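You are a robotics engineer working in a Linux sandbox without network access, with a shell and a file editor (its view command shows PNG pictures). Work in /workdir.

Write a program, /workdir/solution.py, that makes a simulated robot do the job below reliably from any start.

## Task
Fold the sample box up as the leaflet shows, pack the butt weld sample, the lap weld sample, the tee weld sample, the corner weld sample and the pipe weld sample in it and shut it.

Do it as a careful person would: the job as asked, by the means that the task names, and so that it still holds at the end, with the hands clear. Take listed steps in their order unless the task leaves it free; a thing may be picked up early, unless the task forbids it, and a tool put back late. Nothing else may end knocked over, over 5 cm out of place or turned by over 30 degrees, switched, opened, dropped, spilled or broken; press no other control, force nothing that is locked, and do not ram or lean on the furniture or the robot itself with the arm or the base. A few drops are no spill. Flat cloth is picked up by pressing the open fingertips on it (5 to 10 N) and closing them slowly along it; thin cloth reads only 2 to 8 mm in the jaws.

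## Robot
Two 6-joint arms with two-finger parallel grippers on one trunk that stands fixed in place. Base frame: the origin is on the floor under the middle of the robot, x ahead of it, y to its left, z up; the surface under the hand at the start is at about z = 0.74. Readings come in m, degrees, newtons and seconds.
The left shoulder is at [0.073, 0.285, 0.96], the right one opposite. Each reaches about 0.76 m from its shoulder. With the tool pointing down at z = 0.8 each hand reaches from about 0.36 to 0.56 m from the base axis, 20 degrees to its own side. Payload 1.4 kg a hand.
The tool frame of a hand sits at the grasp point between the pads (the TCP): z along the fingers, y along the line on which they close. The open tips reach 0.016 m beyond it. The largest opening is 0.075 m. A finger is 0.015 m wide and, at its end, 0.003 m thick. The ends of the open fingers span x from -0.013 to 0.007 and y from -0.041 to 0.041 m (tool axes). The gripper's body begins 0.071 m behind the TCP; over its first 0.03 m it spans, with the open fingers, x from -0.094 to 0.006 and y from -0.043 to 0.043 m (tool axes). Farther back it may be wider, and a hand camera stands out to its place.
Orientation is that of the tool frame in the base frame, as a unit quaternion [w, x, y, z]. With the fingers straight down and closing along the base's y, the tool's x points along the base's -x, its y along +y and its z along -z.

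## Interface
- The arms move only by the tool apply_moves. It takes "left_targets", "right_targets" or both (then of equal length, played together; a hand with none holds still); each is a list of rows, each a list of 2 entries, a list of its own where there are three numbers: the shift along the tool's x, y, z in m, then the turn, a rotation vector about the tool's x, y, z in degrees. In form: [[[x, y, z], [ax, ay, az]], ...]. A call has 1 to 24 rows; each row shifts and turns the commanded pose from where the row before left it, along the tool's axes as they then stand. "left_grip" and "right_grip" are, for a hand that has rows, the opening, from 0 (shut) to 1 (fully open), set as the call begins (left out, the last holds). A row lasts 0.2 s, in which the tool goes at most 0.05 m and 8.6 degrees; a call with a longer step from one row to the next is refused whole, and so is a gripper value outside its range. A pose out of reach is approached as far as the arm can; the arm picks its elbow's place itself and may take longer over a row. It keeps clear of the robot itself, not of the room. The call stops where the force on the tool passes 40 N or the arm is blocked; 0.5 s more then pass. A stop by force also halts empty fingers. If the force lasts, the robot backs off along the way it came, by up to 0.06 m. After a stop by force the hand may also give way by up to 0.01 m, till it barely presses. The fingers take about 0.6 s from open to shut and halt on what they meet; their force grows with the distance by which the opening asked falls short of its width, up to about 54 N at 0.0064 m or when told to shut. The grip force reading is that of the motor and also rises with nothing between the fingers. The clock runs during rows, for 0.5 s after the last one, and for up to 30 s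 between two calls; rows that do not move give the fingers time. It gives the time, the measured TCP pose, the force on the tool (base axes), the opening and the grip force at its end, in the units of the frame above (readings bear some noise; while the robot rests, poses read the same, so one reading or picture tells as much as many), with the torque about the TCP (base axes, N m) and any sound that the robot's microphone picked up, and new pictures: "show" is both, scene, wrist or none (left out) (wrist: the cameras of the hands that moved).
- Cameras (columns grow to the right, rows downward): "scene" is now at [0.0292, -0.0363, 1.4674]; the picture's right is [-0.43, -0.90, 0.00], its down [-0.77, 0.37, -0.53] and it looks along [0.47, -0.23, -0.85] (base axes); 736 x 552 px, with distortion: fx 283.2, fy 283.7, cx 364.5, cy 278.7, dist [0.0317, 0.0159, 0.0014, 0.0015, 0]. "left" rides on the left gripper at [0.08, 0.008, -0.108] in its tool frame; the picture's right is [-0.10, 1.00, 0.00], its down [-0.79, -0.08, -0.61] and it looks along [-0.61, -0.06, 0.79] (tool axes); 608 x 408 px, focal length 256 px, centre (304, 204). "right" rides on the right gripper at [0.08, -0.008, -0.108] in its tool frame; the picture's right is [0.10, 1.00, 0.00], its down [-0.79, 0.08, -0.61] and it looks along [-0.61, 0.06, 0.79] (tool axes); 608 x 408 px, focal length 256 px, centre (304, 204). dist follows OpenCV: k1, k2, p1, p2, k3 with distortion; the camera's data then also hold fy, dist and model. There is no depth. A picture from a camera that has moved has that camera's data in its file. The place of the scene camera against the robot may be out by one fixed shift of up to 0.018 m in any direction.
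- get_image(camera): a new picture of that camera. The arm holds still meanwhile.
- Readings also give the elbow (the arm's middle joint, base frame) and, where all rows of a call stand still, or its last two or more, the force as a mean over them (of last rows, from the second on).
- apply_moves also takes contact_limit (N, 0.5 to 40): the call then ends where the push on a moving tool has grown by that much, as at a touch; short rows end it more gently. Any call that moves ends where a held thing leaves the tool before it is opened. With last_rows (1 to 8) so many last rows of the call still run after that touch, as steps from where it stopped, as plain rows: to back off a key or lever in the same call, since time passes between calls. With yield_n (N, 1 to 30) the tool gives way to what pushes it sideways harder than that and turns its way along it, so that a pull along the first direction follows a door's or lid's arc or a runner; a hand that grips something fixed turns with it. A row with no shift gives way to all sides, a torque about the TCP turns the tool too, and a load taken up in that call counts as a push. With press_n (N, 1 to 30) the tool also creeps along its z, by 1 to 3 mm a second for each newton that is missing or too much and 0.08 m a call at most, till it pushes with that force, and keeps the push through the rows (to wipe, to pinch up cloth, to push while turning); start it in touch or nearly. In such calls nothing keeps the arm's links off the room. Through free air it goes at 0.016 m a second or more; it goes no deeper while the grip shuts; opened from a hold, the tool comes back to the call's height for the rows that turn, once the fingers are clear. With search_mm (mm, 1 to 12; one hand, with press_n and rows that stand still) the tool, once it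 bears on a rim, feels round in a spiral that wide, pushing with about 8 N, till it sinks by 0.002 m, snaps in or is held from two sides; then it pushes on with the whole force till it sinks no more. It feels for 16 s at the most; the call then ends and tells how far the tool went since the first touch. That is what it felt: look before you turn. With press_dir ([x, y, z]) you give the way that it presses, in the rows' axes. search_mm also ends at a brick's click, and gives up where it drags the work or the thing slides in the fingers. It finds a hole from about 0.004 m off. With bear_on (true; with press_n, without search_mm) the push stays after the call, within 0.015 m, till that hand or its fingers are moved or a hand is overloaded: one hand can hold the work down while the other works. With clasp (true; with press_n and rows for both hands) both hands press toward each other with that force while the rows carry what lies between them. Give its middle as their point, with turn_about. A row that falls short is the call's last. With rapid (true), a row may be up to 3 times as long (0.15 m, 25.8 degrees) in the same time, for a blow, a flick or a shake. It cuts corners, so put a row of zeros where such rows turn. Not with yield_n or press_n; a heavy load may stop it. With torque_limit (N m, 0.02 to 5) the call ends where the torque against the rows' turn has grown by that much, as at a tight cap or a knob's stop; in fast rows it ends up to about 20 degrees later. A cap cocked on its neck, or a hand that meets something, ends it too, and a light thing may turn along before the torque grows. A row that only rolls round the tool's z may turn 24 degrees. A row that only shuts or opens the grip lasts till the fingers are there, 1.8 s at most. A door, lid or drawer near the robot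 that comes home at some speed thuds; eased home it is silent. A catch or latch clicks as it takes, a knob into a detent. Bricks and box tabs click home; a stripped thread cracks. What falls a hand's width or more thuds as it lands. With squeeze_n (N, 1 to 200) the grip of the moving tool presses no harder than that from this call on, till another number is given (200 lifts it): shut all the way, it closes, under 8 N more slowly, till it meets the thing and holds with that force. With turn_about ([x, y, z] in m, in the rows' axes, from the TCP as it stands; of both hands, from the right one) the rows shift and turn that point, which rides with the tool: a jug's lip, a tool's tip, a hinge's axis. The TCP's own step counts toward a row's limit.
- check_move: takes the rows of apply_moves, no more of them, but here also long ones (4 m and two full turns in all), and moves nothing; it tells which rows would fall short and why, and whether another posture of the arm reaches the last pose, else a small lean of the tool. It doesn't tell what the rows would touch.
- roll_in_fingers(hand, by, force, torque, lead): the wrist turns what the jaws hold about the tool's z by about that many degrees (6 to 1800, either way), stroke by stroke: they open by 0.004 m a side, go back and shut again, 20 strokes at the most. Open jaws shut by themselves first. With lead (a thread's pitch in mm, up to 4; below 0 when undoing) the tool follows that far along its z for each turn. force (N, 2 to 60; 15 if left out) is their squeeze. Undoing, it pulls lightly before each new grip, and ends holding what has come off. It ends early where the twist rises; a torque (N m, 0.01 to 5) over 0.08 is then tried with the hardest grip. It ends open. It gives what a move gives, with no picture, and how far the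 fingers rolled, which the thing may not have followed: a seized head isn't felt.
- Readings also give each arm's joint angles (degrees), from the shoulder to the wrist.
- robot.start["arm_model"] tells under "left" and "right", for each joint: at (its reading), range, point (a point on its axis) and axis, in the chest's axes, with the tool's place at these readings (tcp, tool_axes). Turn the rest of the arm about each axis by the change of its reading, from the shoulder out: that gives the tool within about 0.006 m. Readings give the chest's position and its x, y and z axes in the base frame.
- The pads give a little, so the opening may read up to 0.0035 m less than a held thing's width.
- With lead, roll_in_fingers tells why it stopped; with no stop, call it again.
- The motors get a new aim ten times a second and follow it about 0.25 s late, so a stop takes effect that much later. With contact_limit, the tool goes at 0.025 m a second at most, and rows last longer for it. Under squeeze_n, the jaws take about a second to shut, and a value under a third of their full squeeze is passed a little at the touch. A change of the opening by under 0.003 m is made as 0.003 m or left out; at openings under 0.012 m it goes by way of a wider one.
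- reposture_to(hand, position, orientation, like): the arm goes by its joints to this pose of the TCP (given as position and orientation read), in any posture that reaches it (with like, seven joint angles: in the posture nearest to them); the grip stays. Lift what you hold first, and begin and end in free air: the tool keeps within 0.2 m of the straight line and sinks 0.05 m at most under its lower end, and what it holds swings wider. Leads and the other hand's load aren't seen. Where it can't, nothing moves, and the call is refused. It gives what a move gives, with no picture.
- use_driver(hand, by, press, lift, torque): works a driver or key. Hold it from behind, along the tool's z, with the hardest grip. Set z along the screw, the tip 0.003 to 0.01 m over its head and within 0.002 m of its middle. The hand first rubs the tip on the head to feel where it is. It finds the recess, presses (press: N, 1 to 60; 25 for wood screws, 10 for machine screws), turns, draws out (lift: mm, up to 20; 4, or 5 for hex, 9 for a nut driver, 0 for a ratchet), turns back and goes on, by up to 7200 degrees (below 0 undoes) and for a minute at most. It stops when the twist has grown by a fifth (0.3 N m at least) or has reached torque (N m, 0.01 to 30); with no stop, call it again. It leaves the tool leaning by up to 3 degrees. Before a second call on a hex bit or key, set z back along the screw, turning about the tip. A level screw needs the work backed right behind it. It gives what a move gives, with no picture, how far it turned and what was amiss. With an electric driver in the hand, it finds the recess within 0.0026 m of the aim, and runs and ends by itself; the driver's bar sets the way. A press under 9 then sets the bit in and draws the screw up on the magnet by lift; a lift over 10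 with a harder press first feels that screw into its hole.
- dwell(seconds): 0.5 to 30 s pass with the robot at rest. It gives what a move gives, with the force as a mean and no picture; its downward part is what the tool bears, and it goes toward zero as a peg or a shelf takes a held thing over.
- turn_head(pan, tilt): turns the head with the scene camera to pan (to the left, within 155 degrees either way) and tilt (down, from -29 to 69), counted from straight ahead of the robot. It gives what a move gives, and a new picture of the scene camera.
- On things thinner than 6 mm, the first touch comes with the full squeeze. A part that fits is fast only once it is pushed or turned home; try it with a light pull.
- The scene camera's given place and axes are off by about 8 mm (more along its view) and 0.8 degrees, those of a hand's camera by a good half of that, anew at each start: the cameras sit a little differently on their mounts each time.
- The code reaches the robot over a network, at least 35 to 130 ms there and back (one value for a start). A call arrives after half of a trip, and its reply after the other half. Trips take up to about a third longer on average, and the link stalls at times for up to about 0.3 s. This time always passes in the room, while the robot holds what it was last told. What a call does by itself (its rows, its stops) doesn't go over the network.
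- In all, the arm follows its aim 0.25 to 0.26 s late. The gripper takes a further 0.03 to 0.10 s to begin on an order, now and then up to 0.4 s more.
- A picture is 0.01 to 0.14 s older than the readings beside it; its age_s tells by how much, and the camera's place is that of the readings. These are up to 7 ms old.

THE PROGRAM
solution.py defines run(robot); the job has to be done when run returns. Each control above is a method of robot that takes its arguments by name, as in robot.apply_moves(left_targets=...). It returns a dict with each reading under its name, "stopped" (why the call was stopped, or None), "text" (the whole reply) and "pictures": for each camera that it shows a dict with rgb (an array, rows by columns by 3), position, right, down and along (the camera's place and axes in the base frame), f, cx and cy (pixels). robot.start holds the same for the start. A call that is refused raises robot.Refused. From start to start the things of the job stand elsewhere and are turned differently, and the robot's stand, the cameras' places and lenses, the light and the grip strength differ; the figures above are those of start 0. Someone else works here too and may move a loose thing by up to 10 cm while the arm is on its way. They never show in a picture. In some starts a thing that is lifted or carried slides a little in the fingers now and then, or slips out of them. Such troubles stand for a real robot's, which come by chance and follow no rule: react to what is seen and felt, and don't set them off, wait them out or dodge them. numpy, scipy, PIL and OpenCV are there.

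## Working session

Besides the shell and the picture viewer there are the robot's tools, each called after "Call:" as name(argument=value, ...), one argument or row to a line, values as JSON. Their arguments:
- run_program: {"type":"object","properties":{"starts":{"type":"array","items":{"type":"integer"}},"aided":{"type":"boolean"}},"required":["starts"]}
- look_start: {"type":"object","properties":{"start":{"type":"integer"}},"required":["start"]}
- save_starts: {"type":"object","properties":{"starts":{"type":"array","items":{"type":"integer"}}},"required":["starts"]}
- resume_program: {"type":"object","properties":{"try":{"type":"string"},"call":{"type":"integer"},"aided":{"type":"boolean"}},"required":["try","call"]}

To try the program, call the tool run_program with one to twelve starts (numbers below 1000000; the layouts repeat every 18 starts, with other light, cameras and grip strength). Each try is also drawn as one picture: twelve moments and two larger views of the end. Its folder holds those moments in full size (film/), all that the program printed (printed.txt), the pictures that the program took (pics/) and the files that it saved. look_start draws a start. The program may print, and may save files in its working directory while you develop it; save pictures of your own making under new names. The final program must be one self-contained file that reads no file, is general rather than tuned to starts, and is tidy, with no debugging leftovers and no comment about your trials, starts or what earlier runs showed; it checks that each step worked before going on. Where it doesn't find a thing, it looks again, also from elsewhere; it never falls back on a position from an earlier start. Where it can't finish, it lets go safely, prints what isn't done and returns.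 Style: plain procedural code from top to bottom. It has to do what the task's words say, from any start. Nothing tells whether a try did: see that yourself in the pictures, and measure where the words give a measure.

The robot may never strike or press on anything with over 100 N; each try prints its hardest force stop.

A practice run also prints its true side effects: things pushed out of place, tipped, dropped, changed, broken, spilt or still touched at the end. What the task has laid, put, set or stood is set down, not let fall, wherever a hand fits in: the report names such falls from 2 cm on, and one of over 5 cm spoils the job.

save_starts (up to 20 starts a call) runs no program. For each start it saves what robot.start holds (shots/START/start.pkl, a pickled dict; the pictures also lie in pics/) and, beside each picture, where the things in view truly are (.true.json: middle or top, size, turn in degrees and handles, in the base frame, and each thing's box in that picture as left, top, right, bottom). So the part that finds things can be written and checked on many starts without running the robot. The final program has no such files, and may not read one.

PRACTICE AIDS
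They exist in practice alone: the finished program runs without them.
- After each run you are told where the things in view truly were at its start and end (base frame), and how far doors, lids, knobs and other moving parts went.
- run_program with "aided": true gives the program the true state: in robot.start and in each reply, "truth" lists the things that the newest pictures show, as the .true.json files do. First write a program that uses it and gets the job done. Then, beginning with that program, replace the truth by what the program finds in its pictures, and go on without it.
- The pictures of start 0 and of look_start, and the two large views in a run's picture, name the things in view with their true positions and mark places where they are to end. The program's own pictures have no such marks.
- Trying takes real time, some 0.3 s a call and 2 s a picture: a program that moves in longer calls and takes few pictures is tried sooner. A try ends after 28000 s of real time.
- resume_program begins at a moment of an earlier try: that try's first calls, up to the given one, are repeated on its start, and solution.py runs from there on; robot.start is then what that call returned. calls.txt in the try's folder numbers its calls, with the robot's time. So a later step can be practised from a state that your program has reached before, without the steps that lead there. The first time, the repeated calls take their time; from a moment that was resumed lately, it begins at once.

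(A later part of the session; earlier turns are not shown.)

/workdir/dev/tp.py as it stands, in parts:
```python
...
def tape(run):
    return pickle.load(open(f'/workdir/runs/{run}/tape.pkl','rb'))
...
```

```bash
cd /workdir/src; cat j_pack.py k_shut.py z_run.py dev.py
```

```text
def blank_room():
    """How far each cell is from all places that the flat blank takes or passes."""
    start = place_of(S["frame"])
    return room_from_blank([start + share * (FLAT_PLACE - start) for share in np.linspace(0, 1, 7)] + [NEAR_PLACE, WORK_PLACE, (0.335, 0.125, 0), (0.362, 0.135, 0)])


def find_samples():
    """Note the loose samples, looking in more directions where some are missing."""
    found, count = [], len(SAMPLES) - len(S["packed"])
    for heading in (0, -22, 25, 55):
        for sample in sweep_for_samples(heading) if len(found) < count and (heading >= 0 or S["table_edge"] < -0.52) else []:
            if is_loose(sample) and all(apart(sample["foot"], other["foot"]) > 0.035 for other in found):
                found.append(sample)
    S["samples"] = sorted(found, key=lambda sample: -sample["quality"])[:count]


def is_loose(sample):
    """Whether this may be a sample that is yet to be packed, and not a part of the other things on the table."""
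    u, v, _ = S["frame"][1].T @ (sample["foot"] - S["frame"][0])
    packed = angle("front wall") > 60 and abs(u) < 0.095 and abs(v) < 0.08
    return not packed and (sample["foot"][1] < S["sample_side"] or S["bare"][cell_of(sample["foot"])] > 0.015)


def clear_the_way():
    """Set aside every sample that lies on the blank or where it is to go."""
    map_ground(scene_camera())
    S["bare"], S["sample_side"] = distance_to(~S["wood"]), S["frame"][0][1] - 0.17
    find_samples()
    room = blank_room()
    for _ in range(12):
        in_way = [sample for sample in S["samples"] if room[cell_of(sample["foot"])] < 0.04]
        if not in_way:
            return park("right")
        sample = min(in_way, key=lambda sample: sample["foot"][1])
        try:
            hold = pick(sample)
            if hold:
                set_aside(sample, hold, room, 0.79)
                continue
        except (RuntimeError, S["robot"].Refused) as mishap:
            print(f"set a sample aside: {mishap}")
        put_back()
        find_samples()
    raise RuntimeError("could not clear the blank")


def put_back():
    """Lower whatever the right hand still holds till it rests, then let go."""
    if holding() and S["last"]["right_finger_force"] > 10:
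        p, R = true_pose("right")
        try:
            go(right=(np.r_[p[:2], TABLE + 0.014], R), step=0.01, contact_limit=12)
        except (RuntimeError, S["robot"].Refused):
            pass
    let_go()


def free_slot(half):
    """The place (u, v) in the box that has the most room for a sample of these half sizes, the corners first."""
    def crowding(slot):
        return sum(max(0, (half + other + [0.01, 0.004] - abs(slot - place)).min()) for place, other in S["packed"])
    edge = 0.066 - half[0]
    return min(np.array([(edge, 0.024), (-edge, 0.024), (edge, -0.033), (-edge, -0.033), (0, -0.004), (0, 0.024), (0, -0.033)]), key=crowding)


def over_box():
    return at([0, -0.05, 0.135], [0.12, sd(22), -cd(22)], [0, -1, 0])


def put_in_box(sample, hold):
    """Carry the held sample over the lid and set it down in the box."""
    go(right=travel(over_box(), 0.885), step=0.03, show="wrist", rest=3)
    look("right", BACK_WALL)
    half = np.array([0.025, 0.018] if hold["width"] > 0.042 else [0.018 if hold["width"] < 0.02 else hold["width"] / 2, 0.025])
    slot = free_slot(half)
    foot, heading = S["frame"][0] + S["frame"][1] @ [*slot, CARD], place_of(S["frame"])[2] + 90
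    tilts = np.arange(np.clip(hold["tilt"] - 12, 18, 28), 34, 2)
    tilt = next((t for t in tilts if margin("right", *leaning(tip_on(foot, heading, t) + 0.07 * UP, heading, t)) > 4), tilts[-1])
    set_down(hold, foot, heading, tilt, TABLE + 0.075)
    S["packed"].append((slot, half))
    S["samples"] = [other for other in S["samples"] if other is not sample]
    go(right=over_box(), rest=0)


def pack_samples():
    """Put the samples into the box, the handiest first. One that can only be had by its end is first brought nearer."""
    for _ in range(16):
        try:
            if not S["samples"]:
                find_samples()
            if not S["samples"]:
                break
            sample = min(S["samples"], key=lambda sample: plan_grip(sample)[-1])
            hold = pick(sample)
            if not hold:
                raise RuntimeError("it was not where it had been seen")
            if hold["short"]:
                set_aside(sample, hold, room_from_blank([place_of(S["frame"])]), 0.79)
            else:
                put_in_box(sample, hold)
        except (RuntimeError, S["robot"].Refused) as mishap:
            print(f"pack a sample: {mishap}")
            put_back()
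            S["samples"] = []
    park("right")


TUCK = [0.2, -sd(28), -cd(28)], [-1, 0, 0]
SPAN = 0.072
# The lid's way up and over: the back wall's and the lid's bend, the finger's place on the lid (mm), the hand's pitch and its push (N).
LIFT = ((14, 0, 120, 20, 0), (30, 0, 110, 22, 0.5), (50, 3, 90, 30, 1), (62, 6, 80, 33, 1))
SWING = ((70, 10, 72, 33, 1), (88, 25, 62, 30, 1.5))
LID_STATES = [{"back wall": wall, "lid": lid} for wall in range(10, 86, 5) for lid in range(0, min(wall + 21, 61), 10)]
LID_STATES += [{"back wall": 88, "lid": lid, "flap": min(lid + 5, 86)} for lid in range(50, 96, 3)]


def on_lid(wall, lid, reach, pitch, push=0, width=0):
    """The right hand's upper fingertip on the lid's outer face, reach (mm) from its crease."""
    R, t = folded("lid", {"back wall": wall, "lid": lid})
    tip = R @ [0, -0.1271 - reach / 1000, -0.002] + t
    return at(tip, [0, cd(pitch), -sd(pitch)], [-1, 0, 0], push * R[:, 2], TIP + [0, width / 2, 0])


def over_corner(lid, push):
    """One right fingertip on the lid and the other behind the upright back wall."""
    return on_lid(90, lid, 62, np.degrees(np.arcsin((0.062 * sd(lid) - 0.003 * cd(lid) + 0.001) / SPAN)), push, SPAN)


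def on_front(v, z, push=0, press=0):
    """The shut left fingertips at (v, z) in mm by the front wall."""
    return at([0, v / 1000, z / 1000], *TUCK, [0, -push, -press])


def lid_bend():
    return angle("back wall") + angle("lid")


def swing_lid():
    """Hold the front wall down and bring the lid over, till its flap hangs above that wall."""
    overlook("right", LID_STATES)
    low = lid_bend() < 70
    p, R, _ = on_lid(11, 0, 165, 20) if low else on_lid(45, 0, 80, 33)
    go(right=[raised("right"), (p + [0, -0.03, 0.08], R), (p + [0, -0.02, 0.02], R), (p, R)],
       left=[raised("left"), on_front(100, 90)], grips=dict.fromkeys(HANDS, 0), squeeze_n=30, rest=0)
    go(left=on_front(69, 68), step=0.02, rest=0)
    go(left=on_front(69, 54), step=0.004, rest=0)
    go(left=on_front(69, 57, 0, 8))
    if low:
        go(right=[on_lid(*stage) for stage in LIFT], step=0.012, rest=0)
    go(right=[on_lid(*stage, SPAN) for stage in SWING], grips={"right": SPAN / 0.075}, step=0.01, rest=0)
    go(right=over_corner(42, 1.5), step=0.006)
    go(left=[on_front(72, 62), on_front(115, 70)], rest=0)
    go(right=over_corner(64, 2), left=[on_front(120, 112), on_front(92, 112)], step=0.008)


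def shut_lid():
    """Push the flap in behind the front wall, with the finger as a shoehorn, and press the lid home."""
    swing_lid()
    for stage in ((80, 106, 0), (70, 94, 2), (62, 82, 3), (62, 61, 3)):
        go(left=on_front(*stage), step=0.004)
    go(right=over_corner(80, 5), step=0.003)
    go(left=[on_front(85, 68), on_front(80, 90), on_front(52, 85)], right=over_corner(83, 3), step=0.012)
    go(left=on_front(52, 54, 0, 3), step=0.004)
    S["robot"].dwell(seconds=SET_TIME)
    p, R, _ = over_corner(90, 0)
    go(right=(p - 0.06 * R[:, 2], R), left=on_front(52, 100), step=0.01, rest=0)
    park(*HANDS)
    S["robot"].dwell(seconds=SET_TIME)
    overlook("right", LID_STATES)


def shut_box():
    see_to("shut the lid", shut_lid, lambda: lid_bend() >= 173, "right", LID_STATES)
    park(*HANDS)


def measure_arms():
    for pan in (0, -15, 15):
        try:
            park(*HANDS)
            S["robot"].turn_head(pan=pan, tilt=65)
            return calibrate()
        except (RuntimeError, S["robot"].Refused) as mishap:
            print(f"measure the arms: {mishap}")
            S["errors"] = dict.fromkeys(HANDS, ARM_USUAL)
            let_go()
    raise RuntimeError("could not measure the arms against the blank")


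def run(robot):
    begin(robot)
    undone = ["folding the box", "packing the samples", "shutting the box"]
    try:
        measure_arms()
        clear_the_way()
        fold_box()
        undone.remove("folding the box")
        pack_samples()
        if len(S["packed"]) == len(SAMPLES):
            undone.remove("packing the samples")
        shut_box()
        undone.remove("shutting the box")
    except (RuntimeError, robot.Refused) as mishap:
        print(f"Stopped: {mishap}.")
        put_back()
    print(f"Not done: {', '.join(undone)} ({len(S['packed'])} samples are in)." if undone else "The box is folded, packed and shut.")


import pickle, os, sys, io, traceback


class Tape:
    def __init__(self, robot, resume):
        self.robot, self.Refused, self.n, self.old = robot, robot.Refused, 0, []
        self.start = robot.start
        if resume:
            self.out, sys.stdout = sys.stdout, io.StringIO()
            self.start, old = pickle.load(open(f"/workdir/runs/{resume[0]}/tape.pkl", "rb"))
            self.old = old[:resume[1]]
        self.calls = []

    def __getattr__(self, name):
        def call(**k):
            self.n += 1
            if self.n <= len(self.old):
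                was, r = self.old[self.n - 1]
                assert was == name, (self.n, was, name)
                if self.n == len(self.old):
                    sys.stdout = self.out
                    print("=========== resumed at", self.n)
            else:
                try:
                    r = getattr(self.robot, name)(**k)
                except self.Refused as e:
                    r = str(e)
            self.calls.append((name, r))
            if isinstance(r, str):
                print("!! refused", r[:150])
                raise self.Refused(r)
            if r.get("stopped") or "out of reach" in r["text"]:
                print("!!", self.n, r["stopped"], [l[:160] for l in r["text"].split("\n") if "out of reach" in l])
            if r.get("heard"):
                print("heard", self.n, r["heard"])
            if r.get("truth"):
                TRUTH.update({short(t["name"]): dict(t, call=self.n) for t in r["truth"]})
            r = dict(r)
            if r.get("pictures"):
                r["pictures"] = {k: dict(c) for k, c in r["pictures"].items()}
            return r
        return call


TRUTH = {}


def short(name):
    return name.replace("sample box ", "").replace("left", "far").replace("right", "near").replace("lid flap", "flap").replace("lid wing", "wing").replace(" weld sample", "")


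def true_place():
    t = TRUTH["sample box"]
    yaw = t["yaw"] % 360 - 180
    if "lid" in TRUTH and TRUTH["lid"]["call"] == t["call"] and abs(TRUTH.get("back wall", {}).get("now", 9)) < 3:
        d = np.array(TRUTH["lid"]["centre"]) - t["centre"]
        yaw += ((np.degrees(np.arctan2(d[1], d[0])) + 90 - yaw + 180) % 360 - 180) * 0.7
    return np.array([t["centre"][0], t["centre"][1], yaw])


def abbr(n):
    return n.replace('far ', 'F').replace('near ', 'N').replace(' wall', 'W').replace('front ear', 'fe').replace('back ear', 'be').replace('wall ', '')


def state(tag, hands=()):
    r = S["last"]
    out = f"[{tag}] #{S['robot'].n} t={r['time_s']:.0f}"
    if "frame" in S:
        p = place_of(S["frame"])
        out += f" box=({1000 * p[0]:.0f},{1000 * p[1]:.0f},{p[2]:.1f})"
        if "sample box" in TRUTH:
            d = p - true_place()
            out += f" err=({1000 * d[0]:.0f},{1000 * d[1]:.0f},{d[2]:.1f})" + (f" TILT{TRUTH['sample box']['tilt']}" if TRUTH['sample box']['tilt'] > 1 else "")
    for n in PANELS:
        a, t = S["angles"].get(n, 0), TRUTH.get(n, {}).get("now")
        if abs(a) > 2 or (t and abs(t) > 2):
            out += f" {abbr(n)}={a:.0f}" + (f"/{t:.0f}" if t is not None and abs(t - a) > 2.5 else "")
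    for h in hands:
        o, B = S["frame"]
        p, R = true_pose(h)
        cp, cR, _ = S["aim"][h]
        out += f"\n      {h[0]} tip={np.round(B.T @ (p + R @ TIP - o) * 1000, 1)} aim={np.round(B.T @ (cp + cR @ TIP - o) * 1000)} rot={np.round(B.T @ np.degrees(Rot.from_matrix(R @ cR.T).as_rotvec()), 1)} F={np.round(B.T @ r[h + '_wrist_force'], 1)} w={r[h + '_width']} m={margin(h, cp, cR):.0f}"
    print(out)


def sample_text(s):
    out = f"{s['kind']}({1000 * s['foot'][0]:.0f},{1000 * s['foot'][1]:.0f},{1000 * s['foot'][2] - 740:.0f},y{s['yaw'] % 180:.0f},q{s['quality']:.2f})"
    known = [(apart(TRUTH[n]["centre"], s["foot"]), n) for n in SAMPLES if n in TRUTH]
    if known:
        d, n = min(known)
        out += f"~{n[:3] if n != s['kind'] else ''}{1000 * d:.0f}"
    return out


def show_samples():
    print("  samples", f"edge {S['table_edge']:.3f}", *map(sample_text, S["samples"]))


def spy(name, after):
    inner = globals().get(name)
    if inner is None:
        return

    def outer(*a, **k):
        r = inner(*a, **k)
        after(r, *a, **k)
        return r
    globals()[name] = outer


def spy_agreement(r, cam, frame, angles, only=None):
    if only is None:
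        S["q"] = r


spy("agreement", spy_agreement)
spy("see_box", lambda r, hand, *free: state(f"{hand[0]} {'ok' if r else 'BAD'} {S['q'][0]:.0f}/{S['q'][1]:.2f}"))
spy("pick", lambda r, sample: print(f"  pick #{S['robot'].n}", sample_text(sample), r and {k: round(float(v), 4) for k, v in r.items()}))
spy("set_down", lambda r, hold, foot, heading, tilt, height: print(f"  down #{S['robot'].n}", np.round(foot, 3), round(heading), round(tilt)))
spy("drag", lambda r, place: print("  dragged to", place))
spy("find_samples", lambda r: show_samples())
spy("calibrate", lambda r: state("cal"))
job = run


def run(robot):
    screen, sys.stdout = sys.stdout, open("log.txt", "w")
    tape = Tape(robot, RESUME)
    try:
        job(tape)
    except Exception:
        traceback.print_exc(file=sys.stdout)
    finally:
        if tape.n <= len(tape.old) and tape.old:
            print(sys.stdout.getvalue()[-1500:], file=tape.out)
        sys.stdout.flush()
        print(open("log.txt").read().splitlines()[-1][:100], file=screen)
        pickle.dump((tape.start, tape.calls), open("tape.pkl", "wb"))
        pickle.dump({k: v for k, v in S.items() if k in ("errors", "scene_fix")}, open("cal.pkl", "wb"))


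def restore(robot, run, **angles):
    begin(robot)
    S.update(pickle.load(open(f"/workdir/runs/{run}/cal.pkl", "rb")))
    for hand in HANDS:
        resync(hand)
        anchor(hand)
    park(*HANDS)
    robot.get_image(camera="scene")
    S["angles"] = {n: 89 for n in PANELS if n.endswith(("side", "ear", "wing"))}
    S["angles"].update({"front wall": 88, "wall top": 79, "inner wall": 100}, **angles)
    S["angles"].update({n: TRUTH[n]["now"] for n in PANELS if "now" in TRUTH.get(n, {})})
    S["frame"] = frame_of(true_place())
    S["table_edge"] = -0.43
```

```bash
cd /workdir/src; cat x5.py; for d in ../runs/060_*; do echo == $d; cat $d/log.txt | cut -c1-190; done
```

```text
def run(robot):
    global PRESS
    begin(robot)
    measure_arms()
    clear_the_way()
    for PRESS, place in ((4, (0.305, 0.14, 0)), (2.5, (0.32, 0.17, -14)), (6, (0.305, 0.14, 0))):
        try:
            drag(np.array(place))
            print("RESULT", PRESS, place, np.round(true_place() - place, 4))
        except RuntimeError as e:
            print("mishap", e)
            let_go()
            find_box("left")
== ../runs/060_start0
[cal] #30 t=97 box=(337,-37,-25.4) err=(-3,1,-0.4)
  samples edge -0.675 lap(328,-566,0,y60,q0.93)~5 butt(714,-476,0,y54,q0.89)~12 tee(300,-443,0,y36,q0.81)~5 pipe(523,-516,10,y0,q0.79)~9 corner(607,-414,0,y144,q0.75)~7
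[scene True] #41 t=130 box=(340,104,-11.4) err=(-2,1,-0.2)
      l tip=[-69.9 177.7   4.7] aim=[-71. 175.   3.] rot=[ 0.8 -0.6 -0.1] F=[ 1.8 -2.9  4.3] w=0.0 m=35
      r tip=[   6.9 -228.2    5.5] aim=[  15. -200.    3.] rot=[-6.6  1.6 -1.2] F=[-1.7 -4.7 11.6] w=0.0 m=51
!! 42 stopped in row 11 (left hand): the force on the tool passed its limit at 40 N (the readings are from after the stop); the commanded pose is now the measured one []
[scene True] #44 t=135 box=(336,141,-6.8) err=(-2,1,-0.0)
      l tip=[-120.8  175.1    1.4] aim=[-117.  175.    3.] rot=[0.2 0.7 0.2] F=[ 2.1 -2.7  2.9] w=0.0 m=18
      r tip=[   7.8 -225.9    5.7] aim=[  15. -202.    3.] rot=[-4.6  0.9 -1. ] F=[-0.2 -6.1  9.3] w=0.0 m=59
[scene True] #46 t=138 box=(336,141,-6.9) err=(-2,1,-0.1)
      l tip=[-137.6  170.4    1.1] aim=[-166.  170.    3.] rot=[-0.6  0.9  0.5] F=[ 2.   1.7 -0.2] w=0.0 m=7
      r tip=[   7.2 -226.5    6.2] aim=[  12. -204.    3.] rot=[-4.1  0.7 -1. ] F=[ 2.4 -2.7 10. ] w=0.0 m=59
[scene True] #48 t=141 box=(336,141,-7.0) err=(-2,1,-0.1)
      l tip=[-148.4  168.5    6.5] aim=[-215.  164.    3.] rot=[-0.9  2.   0.8] F=[ 1.3  0.7 -0.9] w=0.0 m=-3
      r tip=[   7.  -226.5    6.2] aim=[  10. -205.    3.] rot=[-3.4 -0.2 -1.1] F=[ 1.8 -3.5  9.7] w=0.0 m=58
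[scene True] #50 t=144 box=(336,141,-6.9) err=(-2,1,-0.1)
      l tip=[-138.   156.9   37.4] aim=[-264.  159.    3.] rot=[-1.7 -5.7  0.9] F=[ 1.1 -0.1 -1. ] w=0.0 m=-10
      r tip=[   6.2 -226.4    6.3] aim=[   7. -207.    3.] rot=[-3.2 -0.3 -0.9] F=[ 3.6 -2.1  9.8] w=0.0 m=57
[l ok 308/0.88] #54 t=154 box=(332,142,-7.2) err=(-6,2,-0.2)
  dragged to [0.305 0.14  0.   ]
RESULT 4 (0.305, 0.14, 0) [ 0.033  0.    -7.   ]
[scene True] #58 t=162 box=(328,153,-11.8) err=(-2,1,0.0)
      l tip=[ -5.  158.3   4.5] aim=[ -5. 165.   3.] rot=[-1.1  0.7 -0.3] F=[-1.4 -4.7  7.5] w=0.0 m=33
      r tip=[  -4.1 -237.7    6.7] aim=[ -10. -220.    3.] rot=[-3.3 -2.4 -0.6] F=[ 3.4 -1.7  6. ] w=0.0 m=49
[scene True] #60 t=165 box=(324,158,-13.9) err=(-2,1,-0.3)
      l tip=[-11.4 174.6   4.9] aim=[-13. 176.   3.] rot=[-0.  -0.1  0.2] F=[ 1.3 -2.4  3.1] w=0.0 m=30
      r tip=[  -4.5 -235.8    6.5] aim=[ -18. -210.    3.] rot=[-5.  -3.5 -1.1] F=[ 3. -6. 11.] w=0.0 m=50
[scene True] #62 t=168 box=(322,161,-15.3) err=(-2,1,-0.2)
      l tip=[-16.4 180.8   4.7] aim=[-21. 183.   3.] rot=[-0.2 -0.2 -0.2] F=[ 1.7 -4.3  3.6] w=0.0 m=28
      r tip=[  -3.8 -235.     6.6] aim=[ -17. -202.    3.] rot=[-6.  -3.4 -1.2] F=[ 2.9 -7.4 12.5] w=0.0 m=51
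[scene True] #64 t=170 box=(322,162,-15.0) err=(-2,2,0.1)
      l tip=[-20.4 187.1   4.7] aim=[-27. 191.   3.] rot=[-0.6 -0.9 -0.5] F=[ 2.3 -3.3  4.5] w=0.0 m=26
      r tip=[  -4.8 -234.9    6.3] aim=[ -17. -195.    3.] rot=[-7.7 -3.  -1.2] F=[ 2.4 -8.1 12.8] w=0.0 m=54
[scene True] #66 t=173 box=(322,162,-15.4) err=(-2,1,-0.4)
      l tip=[-38.8 200.1   3. ] aim=[-35. 198.   3.] rot=[0.5 0.8 0.6] F=[ 0.9  0.5 -0.2] w=0.0 m=24
      r tip=[  -4.1 -234.6    6.4] aim=[ -15. -187.    3.] rot=[-8.9 -3.  -1.4] F=[ 3.3 -8.2 13.2] w=0.0 m=56
[l ok 285/0.82] #70 t=182 box=(317,162,-15.7) err=(-6,1,-0.7)
  dragged to [  0.32   0.17 -14.  ]
RESULT 2.5 (0.32, 0.17, -14) [ 0.003 -0.009 -1.   ]
[scene True] #74 t=192 box=(317,146,-6.3) err=(-2,1,-0.2)
      l tip=[-19.2 142.6   4.1] aim=[-28. 141.   3.] rot=[-0.  -1.7  0. ] F=[4.8 1.2 4.6] w=0.0 m=35
      r tip=[   4.6 -243.7    6. ] aim=[  25. -240.    3.] rot=[-0.2  4.1  0. ] F=[-6.6 -0.2 13.1] w=0.0 m=51
[scene True] #76 t=195 box=(309,143,-0.4) err=(-2,2,-0.2)
      l tip=[-24.4 141.2   4. ] aim=[-34. 142.   3.] rot=[-0.3 -1.7 -0.1] F=[3.8 1.3 7. ] w=0.0 m=28
      r tip=[   4.4 -244.4    5.8] aim=[  21. -244.    3.] rot=[0.2 3.4 0. ] F=[-5.6  1.5 12.9] w=0.0 m=53
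[scene True] #78 t=197 box=(307,142,0.1) err=(-1,2,-0.1)
      l tip=[-27.  140.    4.1] aim=[-35. 140.   3.] rot=[-0.1 -1.3 -0.1] F=[3.9 0.4 5.3] w=0.0 m=27
      r tip=[   3.2 -244.5    6. ] aim=[  19. -246.    3.] rot=[ 0.9  2.7 -0. ] F=[ 0.   3.1 11.2] w=0.0 m=52
[l ok 253/0.78] #82 t=205 box=(303,142,-0.1) err=(-5,2,-0.1)
  dragged to [0.305 0.14  0.   ]
RESULT 6 (0.305, 0.14, 0) [0.003 0.    0.   ]
== ../runs/060_start6
[cal] #30 t=98 box=(335,153,-20.2) err=(2,4,-0.2)
  samples edge -0.426 lap(408,-357,8,y150,q0.94)~5 corner(627,-178,0,y132,q0.83)~3 pipe(654,-321,0,y0,q0.79)~7 butt(408,-186,0,y144,q0.75)~6 tee(513,-225,10,y60,q0.75)~4
  pick #40 butt(411,-189,3,y138,q0.77)~6 {'tilt': 20.0, 'width': 0.0277, 'short': 0.0, 'heading': 318.0}
  down #45 [ 0.375 -0.243  0.74 ] 368 20
[scene True] #50 t=147 box=(318,146,-7.1) err=(1,4,-0.0)
      l tip=[-25.2 139.5   4. ] aim=[-31. 141.   3.] rot=[-0.4 -1.5 -0.3] F=[2.8 1.8 4.9] w=0.0 m=35
      r tip=[  21.3 -238.6    4. ] aim=[  27. -240.    3.] rot=[ 0.1  1.4 -0.1] F=[-4.4 -0.4  6.7] w=0.0 m=51
[scene True] #52 t=150 box=(311,142,-2.0) err=(0,4,0.2)
      l tip=[-34.6 138.3   3.6] aim=[-43. 142.   3.] rot=[-0.7 -2.1 -0.7] F=[3.1 1.1 5.1] w=0.0 m=27
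      r tip=[  24.4 -240.4    4. ] aim=[  28. -243.    3.] rot=[ 0.5  0.6 -0.3] F=[-3.8  0.3  6.7] w=0.0 m=54
[scene True] #54 t=152 box=(310,142,-1.5) err=(1,4,0.3)
      l tip=[-43.8 136.6   3.6] aim=[-52. 140.   3.] rot=[-0.6 -2.1 -0.3] F=[3.2 0.7 5.5] w=0.0 m=25
      r tip=[  24.4 -240.7    4. ] aim=[  30. -244.    3.] rot=[ 0.2  0.8 -0. ] F=[-3.4  1.8  6.6] w=0.0 m=54
[scene True] #56 t=155 box=(308,141,-1.1) err=(1,4,0.1)
      l tip=[-51.3 136.1   3.7] aim=[-58. 140.   3.] rot=[-0.7 -1.8 -0.5] F=[ 3.3 -0.   4.5] w=0.0 m=23
      r tip=[  24.4 -240.5    3.8] aim=[  31. -245.    3.] rot=[0.4 1.1 0.2] F=[-3.7  1.2  7. ] w=0.0 m=54
[l ok 346/0.91] #60 t=163 box=(308,142,-1.2) err=(1,5,-0.2)
  dragged to [0.305 0.14  0.   ]
RESULT 4 (0.305, 0.14, 0) [ 0.002 -0.003 -1.   ]
[scene True] #64 t=173 box=(319,163,-8.7) err=(1,4,0.2)
      l tip=[ -0.5 153.6   4.2] aim=[ 14. 157.   3.] rot=[0.  3.  0.6] F=[-5.1 -2.5  8.9] w=0.0 m=33
      r tip=[  -5.5 -228.5    5.2] aim=[ -12. -228.    3.] rot=[-0.6 -1.6 -0.6] F=[3.2 0.4 3.5] w=0.0 m=49
[scene True] #66 t=176 box=(322,170,-12.6) err=(1,4,0.2)
      l tip=[  0.6 154.    4.3] aim=[ 15. 157.   3.] rot=[0.1 2.8 0.2] F=[-4.  -2.7  7.5] w=0.0 m=32
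      r tip=[ -11.3 -227.4    5.4] aim=[ -20. -230.    3.] rot=[ 0.4 -2.  -0.2] F=[ 2.9 -0.1  4.8] w=0.0 m=47
[l ok 355/0.93] #70 t=184 box=(322,171,-12.5) err=(1,4,0.5)
  dragged to [  0.32   0.17 -14.  ]
RESULT 2.5 (0.32, 0.17, -14) [ 0.001 -0.003  1.   ]
[scene True] #74 t=194 box=(313,148,-4.6) err=(1,3,0.2)
      l tip=[-14.8 139.9   3.5] aim=[-20. 141.   3.] rot=[ 0.  -1.6 -0.3] F=[3.4 2.7 6.5] w=0.0 m=35
      r tip=[  16.3 -240.9    3.7] aim=[  21. -242.    3.] rot=[-0.1  1.3 -0.3] F=[-3.6  1.9  8.8] w=0.0 m=51
[scene True] #76 t=197 box=(309,142,-1.3) err=(1,4,0.0)
      l tip=[-20.6 137.5   3.7] aim=[-27. 140.   3.] rot=[-0.4 -1.8 -0.5] F=[4.2 1.5 6.9] w=0.0 m=30
      r tip=[  18.1 -241.8    3.8] aim=[  22. -244.    3.] rot=[ 0.1  1.2 -0.2] F=[-5.3  1.2  8.6] w=0.0 m=52
[l ok 343/0.90] #80 t=205 box=(308,142,-1.3) err=(1,4,-0.3)
  dragged to [0.305 0.14  0.   ]
RESULT 6 (0.305, 0.14, 0) [ 0.002 -0.002 -1.   ]
== ../runs/060_start8
[cal] #30 t=96 box=(291,113,28.2) err=(-10,-0,0.2)
  samples edge -0.525 lap(641,-411,0,y36,q0.91)~15 tee(437,-254,0,y132,q0.85)~11 corner(627,-244,0,y156,q0.80)~15 pipe(527,-437,10,y0,q0.75)~12 lap(442,-377,10,y30,q0.68)~but8
[scene True] #40 t=128 box=(310,135,9.5) err=(-9,0,-0.0) Fwing=0/3
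      l tip=[  6.5 154.6   3.2] aim=[ 21. 153.   3.] rot=[0.2 3.3 0.7] F=[-5.5 -1.4  8.5] w=0.0 m=35
      r tip=[ -29.  -230.8    4.9] aim=[ -33. -228.    3.] rot=[-0.6 -0.9 -0.3] F=[ 3.4 -0.6  6.2] w=0.0 m=51
[scene True] #42 t=132 box=(308,141,1.3) err=(-10,0,0.2) Fwing=0/3
      l tip=[  7.9 154.4   3.2] aim=[ 21. 155.   3.] rot=[0.2 2.6 0.3] F=[-4.4 -3.5  6.7] w=0.0 m=38
      r tip=[ -33.8 -231.9    4.8] aim=[ -42. -236.    3.] rot=[ 0.7 -1.8 -0.2] F=[ 3.7 -0.5  4.9] w=0.0 m=42
[l ok 356/0.94] #46 t=140 box=(308,142,1.3) err=(-9,1,-0.7)
  dragged to [0.305 0.14  0.   ]
RESULT 4 (0.305, 0.14, 0) [0.012 0.001 2.   ]
[scene True] #50 t=150 box=(321,166,-9.5) err=(-9,0,-0.2)
      l tip=[  0.3 151.6   3.1] aim=[ 11. 153.   3.] rot=[-0.3  2.3  0.3] F=[-2.3 -1.7  5.2] w=0.0 m=33
      r tip=[  -3.7 -232.1    5.3] aim=[ -10. -232.    3.] rot=[-0.2 -1.6 -0.2] F=[1.8 0.  4.6] w=0.0 m=49
[scene True] #52 t=153 box=(322,171,-13.2) err=(-10,1,0.0)
      l tip=[  1.4 151.2   3. ] aim=[ 11. 153.   3.] rot=[-0.2  1.8  0. ] F=[-3.2 -1.2  4.3] w=0.0 m=33
      r tip=[  -8.1 -232.1    5.7] aim=[ -15. -234.    3.] rot=[ 0.6 -1.7 -0.2] F=[3.8 0.3 5. ] w=0.0 m=47
[l ok 353/0.93] #56 t=161 box=(322,171,-13.2) err=(-9,0,-0.2)
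  dragged to [  0.32   0.17 -14.  ]
RESULT 2.5 (0.32, 0.17, -14) [0.011 0.001 1.   ]
[scene True] #60 t=171 box=(306,146,-2.6) err=(-9,0,-0.0)
      l tip=[ -9.4 143.1   3.1] aim=[ -8. 144.   3.] rot=[-0.2 -0.   0. ] F=[3.4 1.5 5.9] w=0.0 m=35
      r tip=[  12.6 -241.5    3.7] aim=[  20. -241.    3.] rot=[-0.3  1.6 -0.3] F=[-4.7  1.5  8.7] w=0.0 m=51
[scene True] #62 t=173 box=(305,141,-0.4) err=(-10,0,-0.0)
      l tip=[-10.2 142.6   3.1] aim=[ -9. 143.   3.] rot=[-0.3  0.   0.1] F=[2.8 0.6 6.4] w=0.0 m=33
      r tip=[  13.5 -242.1    3.9] aim=[  21. -242.    3.] rot=[-0.2  1.2 -0.5] F=[-4.9  1.7  8.8] w=0.0 m=52
[l ok 351/0.92] #66 t=182 box=(305,141,-0.8) err=(-9,0,0.2)
  dragged to [0.305 0.14  0.   ]
RESULT 6 (0.305, 0.14, 0) [ 0.009  0.001 -1.   ]
```

```bash
cd /workdir/src; cat ev2.py; cat ed.py; cat t14.py; cat dry.py; cat w.py
```

```text
exec(open('/workdir/src/ev.py').read().split("if __name__")[0])
D=load(); R=sum((pickle.load(open(f'/workdir/dev/ev{p}.pkl','rb')) for p in (0,1)),[]); R.sort(key=lambda r:r[0])
from collections import defaultdict
bad=defaultdict(lambda:np.zeros(NV+1,int)); L=defaultdict(list)
for k,name,sc,f,q in R:
    d=D[k]; o=dict(tests(d))[name]; a=d['ang']
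    def val(x):
        if name=='front': return x.get('front wall',0)+0.3*(x.get('wall top',0)+x.get('inner wall',0))
        if name=='lid': return x.get('back wall',0)+x.get('lid',0)
        return x.get(name,0)
    e=np.array([val(o[i])-val(a) for i in sc.argmax(0)])
    key='ear' if ' ear' in name else name
    bad[key]+=np.r_[abs(e)>(15 if name=='front' else 9),1]
    if (abs(e)>(15 if name=='front' else 9)).any(): L[key].append(f"{k}:{d['run'][1:3]}_{d['run'][9:]}#{d['call']} true {val(a):.0f} {np.int32(e)}")
for k,v in bad.items(): print(k,v)
for key in sys.argv[1:]: print(key,*L[key],sep='\n  ')
def sub(f,a,b,n=1):
    s=open(f).read(); assert s.count(a)>=1,(f,a); open(f,'w').write(s.replace(a,b) if n==0 else s.replace(a,b,n))
exec(open('/workdir/src/dry.py').read())
def overlook(*a): pass
def state(*a): pass
def scene_camera(): pass
def box_in_scene(*a): return None
PRESS=4
for p in [(.34,-.038,-25),(.29,.193,-10),(.278,.084,-15),(.333,.149,-20),(.303,.183,12),(.301,.113,28),(.32,-.027,-7),(.357,.145,15),(.338,.202,-13),(.29,-0.03,-28),(.28,.2,28)]:
    r=fresh(p,{}); drag(np.array([0.305,0.14,0])); report(r,p)
exec(open('/workdir/src/w.py').read())
import model
class Fake:
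    Refused=ValueError
    def __init__(self,run='054_start16'):
        self.start=dict(start(9)); self.log=[]; self.w={h:0.075 for h in HANDS}
    def apply_moves(self,**k):
        r=dict(self.start,stopped=None,text='',pictures={})
        tr={}
        for h in HANDS:
            if h+'_grip' in k: self.w[h]=max(0.075*k[h+'_grip'],0.0025)
            p,R=S['cmd'][h]; tr[h]=[]
            for d,a in k.get(h+'_targets',[]):
                p,R=p+R@d,R@Rot.from_rotvec(np.radians(a)).as_matrix(); tr[h].append((p,R))
            tr[h]=tr[h] or [(p,R)]
            r[h+'_position']=list(p); r[h+'_orientation']=list(np.roll(Rot.from_matrix(R).as_quat(),1)); r[h+'_width']=self.w[h]; r[h+'_finger_force']=50
        for i in range(0,max(map(len,tr.values())),1):
            P={h:tr[h][min(i,len(tr[h])-1)] for h in HANDS}
            c={h:model.hand_cloud(h,*P[h],self.w[h]) for h in HANDS}
            self.log.append([model.gap(c['left'],c['right'])[0] if i%2==0 else 1]+[model.body_gap(c[h]) for h in HANDS]+[margin(h,*P[h]) for h in HANDS]+[self.shift]); self.shift=0
        self.start=r
        return r
    def dwell(self,**k): return self.start
    shift=0
bo=body_overlap
def body_overlap(*a):
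    v=bo(*a); S['robot'].shift=max(S['robot'].shift,v); return v
def see_box(hand,*a): return True
def bring_to(*a): pass
def fresh(place,angles,errors=None):
    r=Fake(); begin(r); S['frame']=frame_of(place); S['angles']=dict(angles); S['table_edge']=-0.6
    if errors: S['errors']=errors
    park(*HANDS); r.log=[]; return r
def report(r,tag):
    L=np.array(r.log); print(f"{tag}: arms {1000*L[:,0].min():.0f} body {1000*L[:,1].min():.0f},{1000*L[:,2].min():.0f} joints {L[:,3].min():.0f},{L[:,4].min():.0f} shift {1000*L[:,5].max():.0f}"); r.log=[]
SIDED={'far side':84,'near side':80}
EARED={**SIDED,**{n:83 for n in EARS}}
import sys,glob,pickle,json,time,os
sys.path.insert(0,'/workdir/dev')
from tp import tape,shots,sheet,bgr,label
for f in sorted(glob.glob('/workdir/src/[a-n]_*.py')): exec(compile(open(f).read(),f,'exec'))
exec(open('/workdir/dev/err9.py').read())
def things(r=None):
    return {t["name"].replace("sample box ", "").replace("left","far").replace("right","near").replace("lid flap","flap").replace("lid wing","wing"): t for t in (r or S["last"]).get("truth", [])}
def true_frame(r=None):
    T = things(r); t = T["sample box"]; yaw = t["yaw"] - 180
    if "lid" in T and abs(T.get("back wall", {}).get("now", 9)) < 3:
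        d = np.array(T["lid"]["centre"]) - t["centre"]
        yaw = (yaw + ((np.degrees(np.arctan2(d[1], d[0])) + 90 - yaw + 180) % 360 - 180) * 0.7)
    return np.array([t["centre"][0], t["centre"][1], 0.74]), rot(UP, yaw)
def start(s):
    st=pickle.load(open(f'/workdir/shots/{s}/start.pkl','rb')); st['truth']=json.load(open(f'/workdir/shots/{s}/pics/000_scene.true.json'))['things']
    return st
def truth_states(run):
    st,calls=tape(run); ang={}; out={}; fr=None
    for i,(n,r) in enumerate(calls):
        if isinstance(r,dict) and r.get('pictures'):
            T=things(r); ang.update({n:t['now'] for n,t in T.items() if n in PANELS and 'now' in t})
            if 'sample box' in T: fr=true_frame(r)
            out[i+1]=(r,fr,dict(ang))
    return out
COL={0:(0,0,255),1:(255,0,255),2:(255,0,0),3:(0,255,0),4:(255,255,0)}
def draw(cam,frame,angles,k=1.2,tag=''):
    im=cv2.resize(bgr(cam),None,fx=k,fy=k,interpolation=cv2.INTER_CUBIC)
    sc=scan_marks(cam,frame,angles,0.002)
    for p,l,c in zip(sc['pixels'],sc['look'],sc['clear']):
        if c: cv2.circle(im,tuple(np.int32(((p+0.5)*k-0.5)*16)),18,COL[l],-1,cv2.LINE_AA,4)
    return label(im,tag)
def camera(r,k):
    c=prepare(r['pictures'][k])
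    return c if k=='scene' else hand_camera(k,r)
def diff(f,fr):
    d=1000*(f[0]-fr[0]); w=np.degrees(Rot.from_matrix(f[1]@fr[1].T).as_rotvec())
    return f"{d[0]:5.1f}{d[1]:6.1f}{d[2]:5.1f} y{w[2]:4.1f}"
```

```bash
cd /workdir/src; cat ev.py; cd ../dev; python3 - <<'E'
import sys
sys.path.insert(0,'.')
from tp import tape
st,calls=tape('058_start12')
for i,(n,r) in enumerate(calls):
    if isinstance(r,dict) and r.get('pictures') and i>270: print(i+1,n,list(r['pictures']),end='; ')
E
cat ../runs/058_start12/printed.txt | tail -40 | cut -c1-220
```

```text
exec(open('/workdir/src/w.py').read())
def load():
    D=pickle.load(open('/workdir/dev/set.pkl','rb'))
    return D
def cam_of(d):
    return prepare(dict(d['cam'],rgb=cv2.imdecode(d['cam']['rgb'],1)))
def tests(d):
    a=d['ang']; g=lambda n:a.get(n,0); T=[]
    if d['hand']=='left':
        if g('back wall')>10: return []
        if g('front wall')>20: T.append(('front',FRONT_STATES))
        elif max(g(n) for n in EARS)>20:
            n=[n for n in EARS if g(n)>20][-1]; T.append((n,span(n,-10,100)))
        elif g('far side')<70: T.append(('far side',span('far side',0,80)))
        else: T.append(('near side',span('near side',0,100)))
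    elif g('back wall')<45:
        T.append(('back wall',BACK_WALL))
        if g('flap')>20: T.append(('flap',span('flap',-10,90)))
        elif g('near wing')>20: T.append(('near wing',span('near wing',0,100)))
        else: T.append(('far wing',span('far wing',0,100)))
    else: T.append(('lid',LID_STATES))
    return T
def variants(scan):
    if not len(scan['rating']): return np.zeros(NV)
    r,c=scan['rating'],scan['clear']
    near=np.exp(-0.5*(scan['offsets']/np.maximum(0.0025*scan['scale'],1.2)[:,None])**2)
    def pk(r): return ((r+0.5)*near-0.5).max(1)
    s2=gaussian_filter1d(r,2,axis=0)
    cl=lambda r: maximum_filter1d(r,9,axis=1).mean(1)
    return np.array([v[c].sum() for v in (pk(r),pk(s2),pk(r)-0.2,pk(s2)-0.1,pk(s2)-0.2,pk(s2)-cl(s2),pk(s2)-0.5*np.maximum(cl(s2),0)-0.1,pk(r)-np.maximum(cl(r),0))])
NV=8
if __name__=='__main__':
    D=load(); part=int(sys.argv[1]); res=[]
    for k,d in list(enumerate(D))[part::2]:
        T=tests(d)
        if not T: continue
        cam=cam_of(d); ang=d['ang']
        f=slide_to_fit(cam,d['frame'],ang,0.018,2); f=refine(cam,f,ang,[0.005,0.005,0.002,0.7,0.7,2],[],(0.003,0.002,0.0012))[0]
        q=agreement(cam,f,ang)
        if q[0]<50: continue
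        f0=(f[0]*[1,1,0]+[0,0,TABLE],frame_of(place_of(f))[1])
        for name,options in T:
            steady=[n for n in PANELS if not any(n in carried_by(l) for l in options[0])]
            f1=slide_to_fit(cam,f0,ang,0.009,3,steady)
            sc=np.array([variants(scan_marks(cam,f1,{**ang,**o},0.008)) for o in options])
            res.append((k,name,sc,f,q))
    pickle.dump(res,open(f'/workdir/dev/ev{part}.pkl','wb'))
275 apply_moves ['right']; 286 apply_moves ['right']; 295 apply_moves ['right']; 302 apply_moves ['right']; 303 apply_moves ['right']; 308 apply_moves ['right']; 315 apply_moves ['right']; 320 apply_moves ['right']; 328 apply_moves ['right']; 329 apply_moves ['right']; 335 apply_moves ['right']; 342 apply_moves ['right']; 347 apply_moves ['right']; 355 apply_moves ['right']; 361 apply_moves ['right']; 369 apply_moves ['right']; 390 apply_moves ['right']; [r ok 149/0.61] #136 t=329 box=(338,122,-0.5) err=(4,-2,-0.3) Fside=84 Ffe=0/-6 Fbe=0/-6 Nside=69
[r ok 116/0.53] #145 t=349 box=(331,127,-0.1) err=(7,-4,-0.8) Fside=83 Ffe=0/-6 Fbe=0/-6 Nside=83 Nfe=0 Nbe=0
[l ok 211/0.67] #149 t=361 box=(327,130,-0.2) err=(3,-1,-0.9) Fside=83 Ffe=0/-6 Fbe=0/-6 Nside=83 Nfe=0 Nbe=0
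[l ok 200/0.73] #158 t=387 box=(329,131,0.3) err=(5,-1,-0.4) Fside=84 Ffe=0/-6 Fbe=81 Nside=83 Nfe=0 Nbe=0
[l ok 289/0.68] #167 t=410 box=(329,131,0.1) err=(5,-1,-0.6) Fside=83 Ffe=0/-6 Fbe=81 Nside=83 Nfe=0 Nbe=83
[l ok 201/0.78] #176 t=434 box=(328,131,0.5) err=(4,-1,-0.2) Fside=85 Ffe=84 Fbe=81 Nside=85 Nfe=0 Nbe=83
[l ok 275/0.68] #185 t=458 box=(329,130,0.5) err=(5,-2,-0.2) Fside=86 Ffe=84 Fbe=81 Nside=84 Nfe=88/84 Nbe=83
[l ok 214/0.71] #198 t=494 box=(351,134,-0.3) err=(5,-1,-0.3) frontW=38 Fside=85 Ffe=84 Fbe=81 Nside=82 Nfe=88/83 Nbe=83
[l ok 200/0.68] #223 t=540 box=(342,134,-0.0) err=(2,-2,-0.0) frontW=88 top=70 innerW=106 Fside=88 Ffe=84/90 Fbe=81 Nside=90 Nfe=88 Nbe=83
heard 228 click, click
[l ok 214/0.66] #231 t=557 box=(345,132,0.4) err=(5,-1,0.4) frontW=88 top=71/80 innerW=106/100 Fside=89 Ffe=84/90 Fbe=81 Nside=90 Nfe=88 Nbe=83
[r ok 257/0.68] #242 t=587 box=(358,139,-7.8) err=(7,-3,-0.8) frontW=88 top=71/80 innerW=106/100 backW=24 Fside=87 Ffe=84/90 Fbe=81 Nside=90 Nfe=88 Nbe=83
[r ok 171/0.65] #252 t=615 box=(356,140,-7.8) err=(4,-2,-0.8) frontW=88 top=71/80 innerW=106/100 backW=24 flap=0/-5 Fside=87 Fwing=84/87 Ffe=84/90 Fbe=81 Nside=90 Nfe=88 Nbe=83
[r ok 254/0.64] #255 t=620 box=(371,138,3.8) err=(5,-3,-0.2) frontW=88 top=71/80 innerW=106/100 backW=23 flap=0/-5 Fside=84/89 Fwing=84/87 Ffe=84/90 Fbe=81 Nside=89 Nfe=88 Nbe=83
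!! 258 None ["right hand out of reach, approached as far as the arm can: row 5 (row 5: the arm would meet the robot's body; short by 0.012 m and 6.0 degrees)"]
fold the near wing: a pose was out of reach
[r ok 290/0.66] #269 t=650 box=(375,142,3.6) err=(7,-3,-0.4) frontW=88 top=71/80 innerW=106/99 backW=22 flap=0/-5 Fside=88 Fwing=84/87 Ffe=84/90 Fbe=81 Nside=89 Nfe=88 Nbe=83
[r ok 249/0.64] #275 t=662 box=(373,138,3.7) err=(8,-5,-1.3) frontW=88 top=71/80 innerW=106/99 backW=23 flap=0/-5 Fside=94/89 Fwing=84/87 Ffe=84/90 Fbe=81 Nside=89 Nfe=88 Nbe=83
[r ok 244/0.60] #286 t=694 box=(372,139,4.1) err=(6,-3,-0.9) frontW=88 top=71/80 innerW=106/99 backW=22 flap=0/-7 Fside=94/89 Fwing=84/87 Ffe=84/90 Fbe=81 Nside=89 Nwing=86 Nfe=88 Nbe=83
[r ok 239/0.59] #295 t=719 box=(373,138,4.0) err=(7,-3,0.0) frontW=88 top=71/80 innerW=106/99 backW=15 flap=56/60 Fside=93/89 Fwing=84/87 Ffe=84/90 Fbe=81 Nside=90 Nwing=86 Nfe=88 Nbe=83
[r ok 275/0.58] #302 t=732 box=(347,124,-2.2) err=(8,-3,-0.2) frontW=88 top=71/80 innerW=106/99 backW=17 flap=56/60 Fside=92/89 Fwing=84/87 Ffe=84/90 Fbe=81 Nside=90 Nwing=86 Nfe=88 Nbe=83
  pick #307 butt(514,-169,0,y18,q1.07)~8 {'tilt': 20.0, 'width': 0.0278, 'short': 0.0, 'heading': 18.0}
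[r ok 176/0.67] #308 t=749 box=(345,125,-2.1) err=(6,-2,-0.1) frontW=88 top=71/80 innerW=106/99 backW=20 flap=56/60 Fside=90 Fwing=84/87 Ffe=84/90 Fbe=81 Nside=88 Nwing=86 Nfe=88 Nbe=83
  down #313 [0.398 0.147 0.743] 88 20
  pick #319 corner(311,-247,0,y18,q0.84)~3 {'tilt': 20.0, 'width': 0.0273, 'short': 0.0, 'heading': 18.0}
[r ok 175/0.66] #320 t=776 box=(344,126,-2.1) err=(5,-1,-0.1) frontW=88 top=71/80 innerW=106/99 backW=20 flap=56/60 Fside=88 Fwing=84/87 Ffe=84/90 Fbe=81 Nside=88 Nwing=86 Nfe=88 Nbe=83
  down #325 [0.292 0.152 0.743] 88 18
  pick #333 lap(622,-254,0,y138,q1.01)~8 {'tilt': 28.0, 'width': 0.0357, 'short': 0.0, 'heading': 318.0}
[r ok 160/0.66] #335 t=810 box=(341,126,-2.5) err=(4,-1,-0.5) frontW=88 top=71/80 innerW=106/99 backW=13/18 flap=56/60 Fside=87 Fwing=84/87 Ffe=84/90 Fbe=81 Nside=88 Nwing=86 Nfe=88 Nbe=83
  down #340 [0.388 0.091 0.743] 88 18
  pick #346 tee(527,-319,10,y78,q0.66)~9 {'tilt': 12.0, 'width': 0.0352, 'short': 0.0, 'heading': 78.0}
[r ok 166/0.66] #347 t=837 box=(342,126,-2.4) err=(5,-1,-0.4) frontW=88 top=71/80 innerW=106/99 backW=17 flap=56/60 Fside=88 Fwing=84/87 Ffe=84/90 Fbe=81 Nside=87 Nwing=86 Nfe=88 Nbe=83
  down #352 [0.293 0.095 0.743] 88 18
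  pick #359 corner(492,-417,10,y102,q0.66)~pip8 {'tilt': 41.0, 'width': 0.0333, 'short': 0.0, 'heading': 282.0}
[r ok 169/0.65] #361 t=870 box=(341,126,-2.4) err=(5,-1,-0.4) frontW=88 top=71/80 innerW=106/99 backW=22/18 flap=56/60 Fside=88 Fwing=84/87 Ffe=84/90 Fbe=81 Nside=86 Nwing=86 Nfe=88 Nbe=83
  down #366 [0.341 0.122 0.743] 88 28
  samples edge -0.432
[r ok 236/0.54] #369 t=886 box=(343,125,-2.7) err=(7,-2,-0.7) frontW=88 top=71/80 innerW=106/99 backW=17 flap=56/60 Fside=93/89 Fwing=84/87 Ffe=84/90 Fbe=81 Nside=88 Nwing=86 Nfe=88 Nbe=83
[r ok 148/0.48] #390 t=942 box=(342,124,-2.4) err=(6,-3,-0.4) frontW=88 top=71/80 innerW=106/99 backW=89 lid=92 flap=86 Fside=94/89 Fwing=84/88 Ffe=84/90 Fbe=81/90 Nside=92 Nwing=86 Nfe=88 Nbe=83/90
The box is folded, packed and shut.
```

```bash
cd /workdir/dev; python3 tp.py 058_start12 308r 347r 361r 369r; cat tp.py | tail -20
```

```text
    for i,(n,r) in enumerate(calls):
        if isinstance(r,dict):
            for k,c in (r.get('pictures') or {}).items():
                if k in names: out.append((i+1,k,c,r))
    return out
def sheet(ims,cols,path,scale=1):
    ims=[cv2.resize(i,None,fx=scale,fy=scale,interpolation=cv2.INTER_AREA if scale<1 else cv2.INTER_CUBIC) if scale!=1 else i for i in ims]
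    h=max(i.shape[0] for i in ims); w=max(i.shape[1] for i in ims)
    rows=(len(ims)+cols-1)//cols
    W=np.zeros((rows*h,cols*w,3),np.uint8)
    for k,i in enumerate(ims): W[k//cols*h:k//cols*h+i.shape[0],k%cols*w:k%cols*w+i.shape[1]]=i
    cv2.imwrite(path,W)
def bgr(c): return np.ascontiguousarray(c['rgb'][:,:,::-1])
def label(im,t): cv2.putText(im,str(t),(4,18),0,0.6,(0,0,255),2); return im
if __name__=='__main__':
    run=sys.argv[1]; sel=sys.argv[2:]
    sh=shots(run,('left','right','scene'))
    ims=[label(bgr(c),f'{i}{k[0]}') for i,k,c,r in sh if f'{i}{k[0]}' in sel]
    if not ims: print(' '.join(f'{i}{k[0]}' for i,k,c,r in sh))
    else: sheet(ims,2 if len(ims)<=4 else 3,'/workdir/v/a.png',1 if len(ims)<=4 else 0.75)
```

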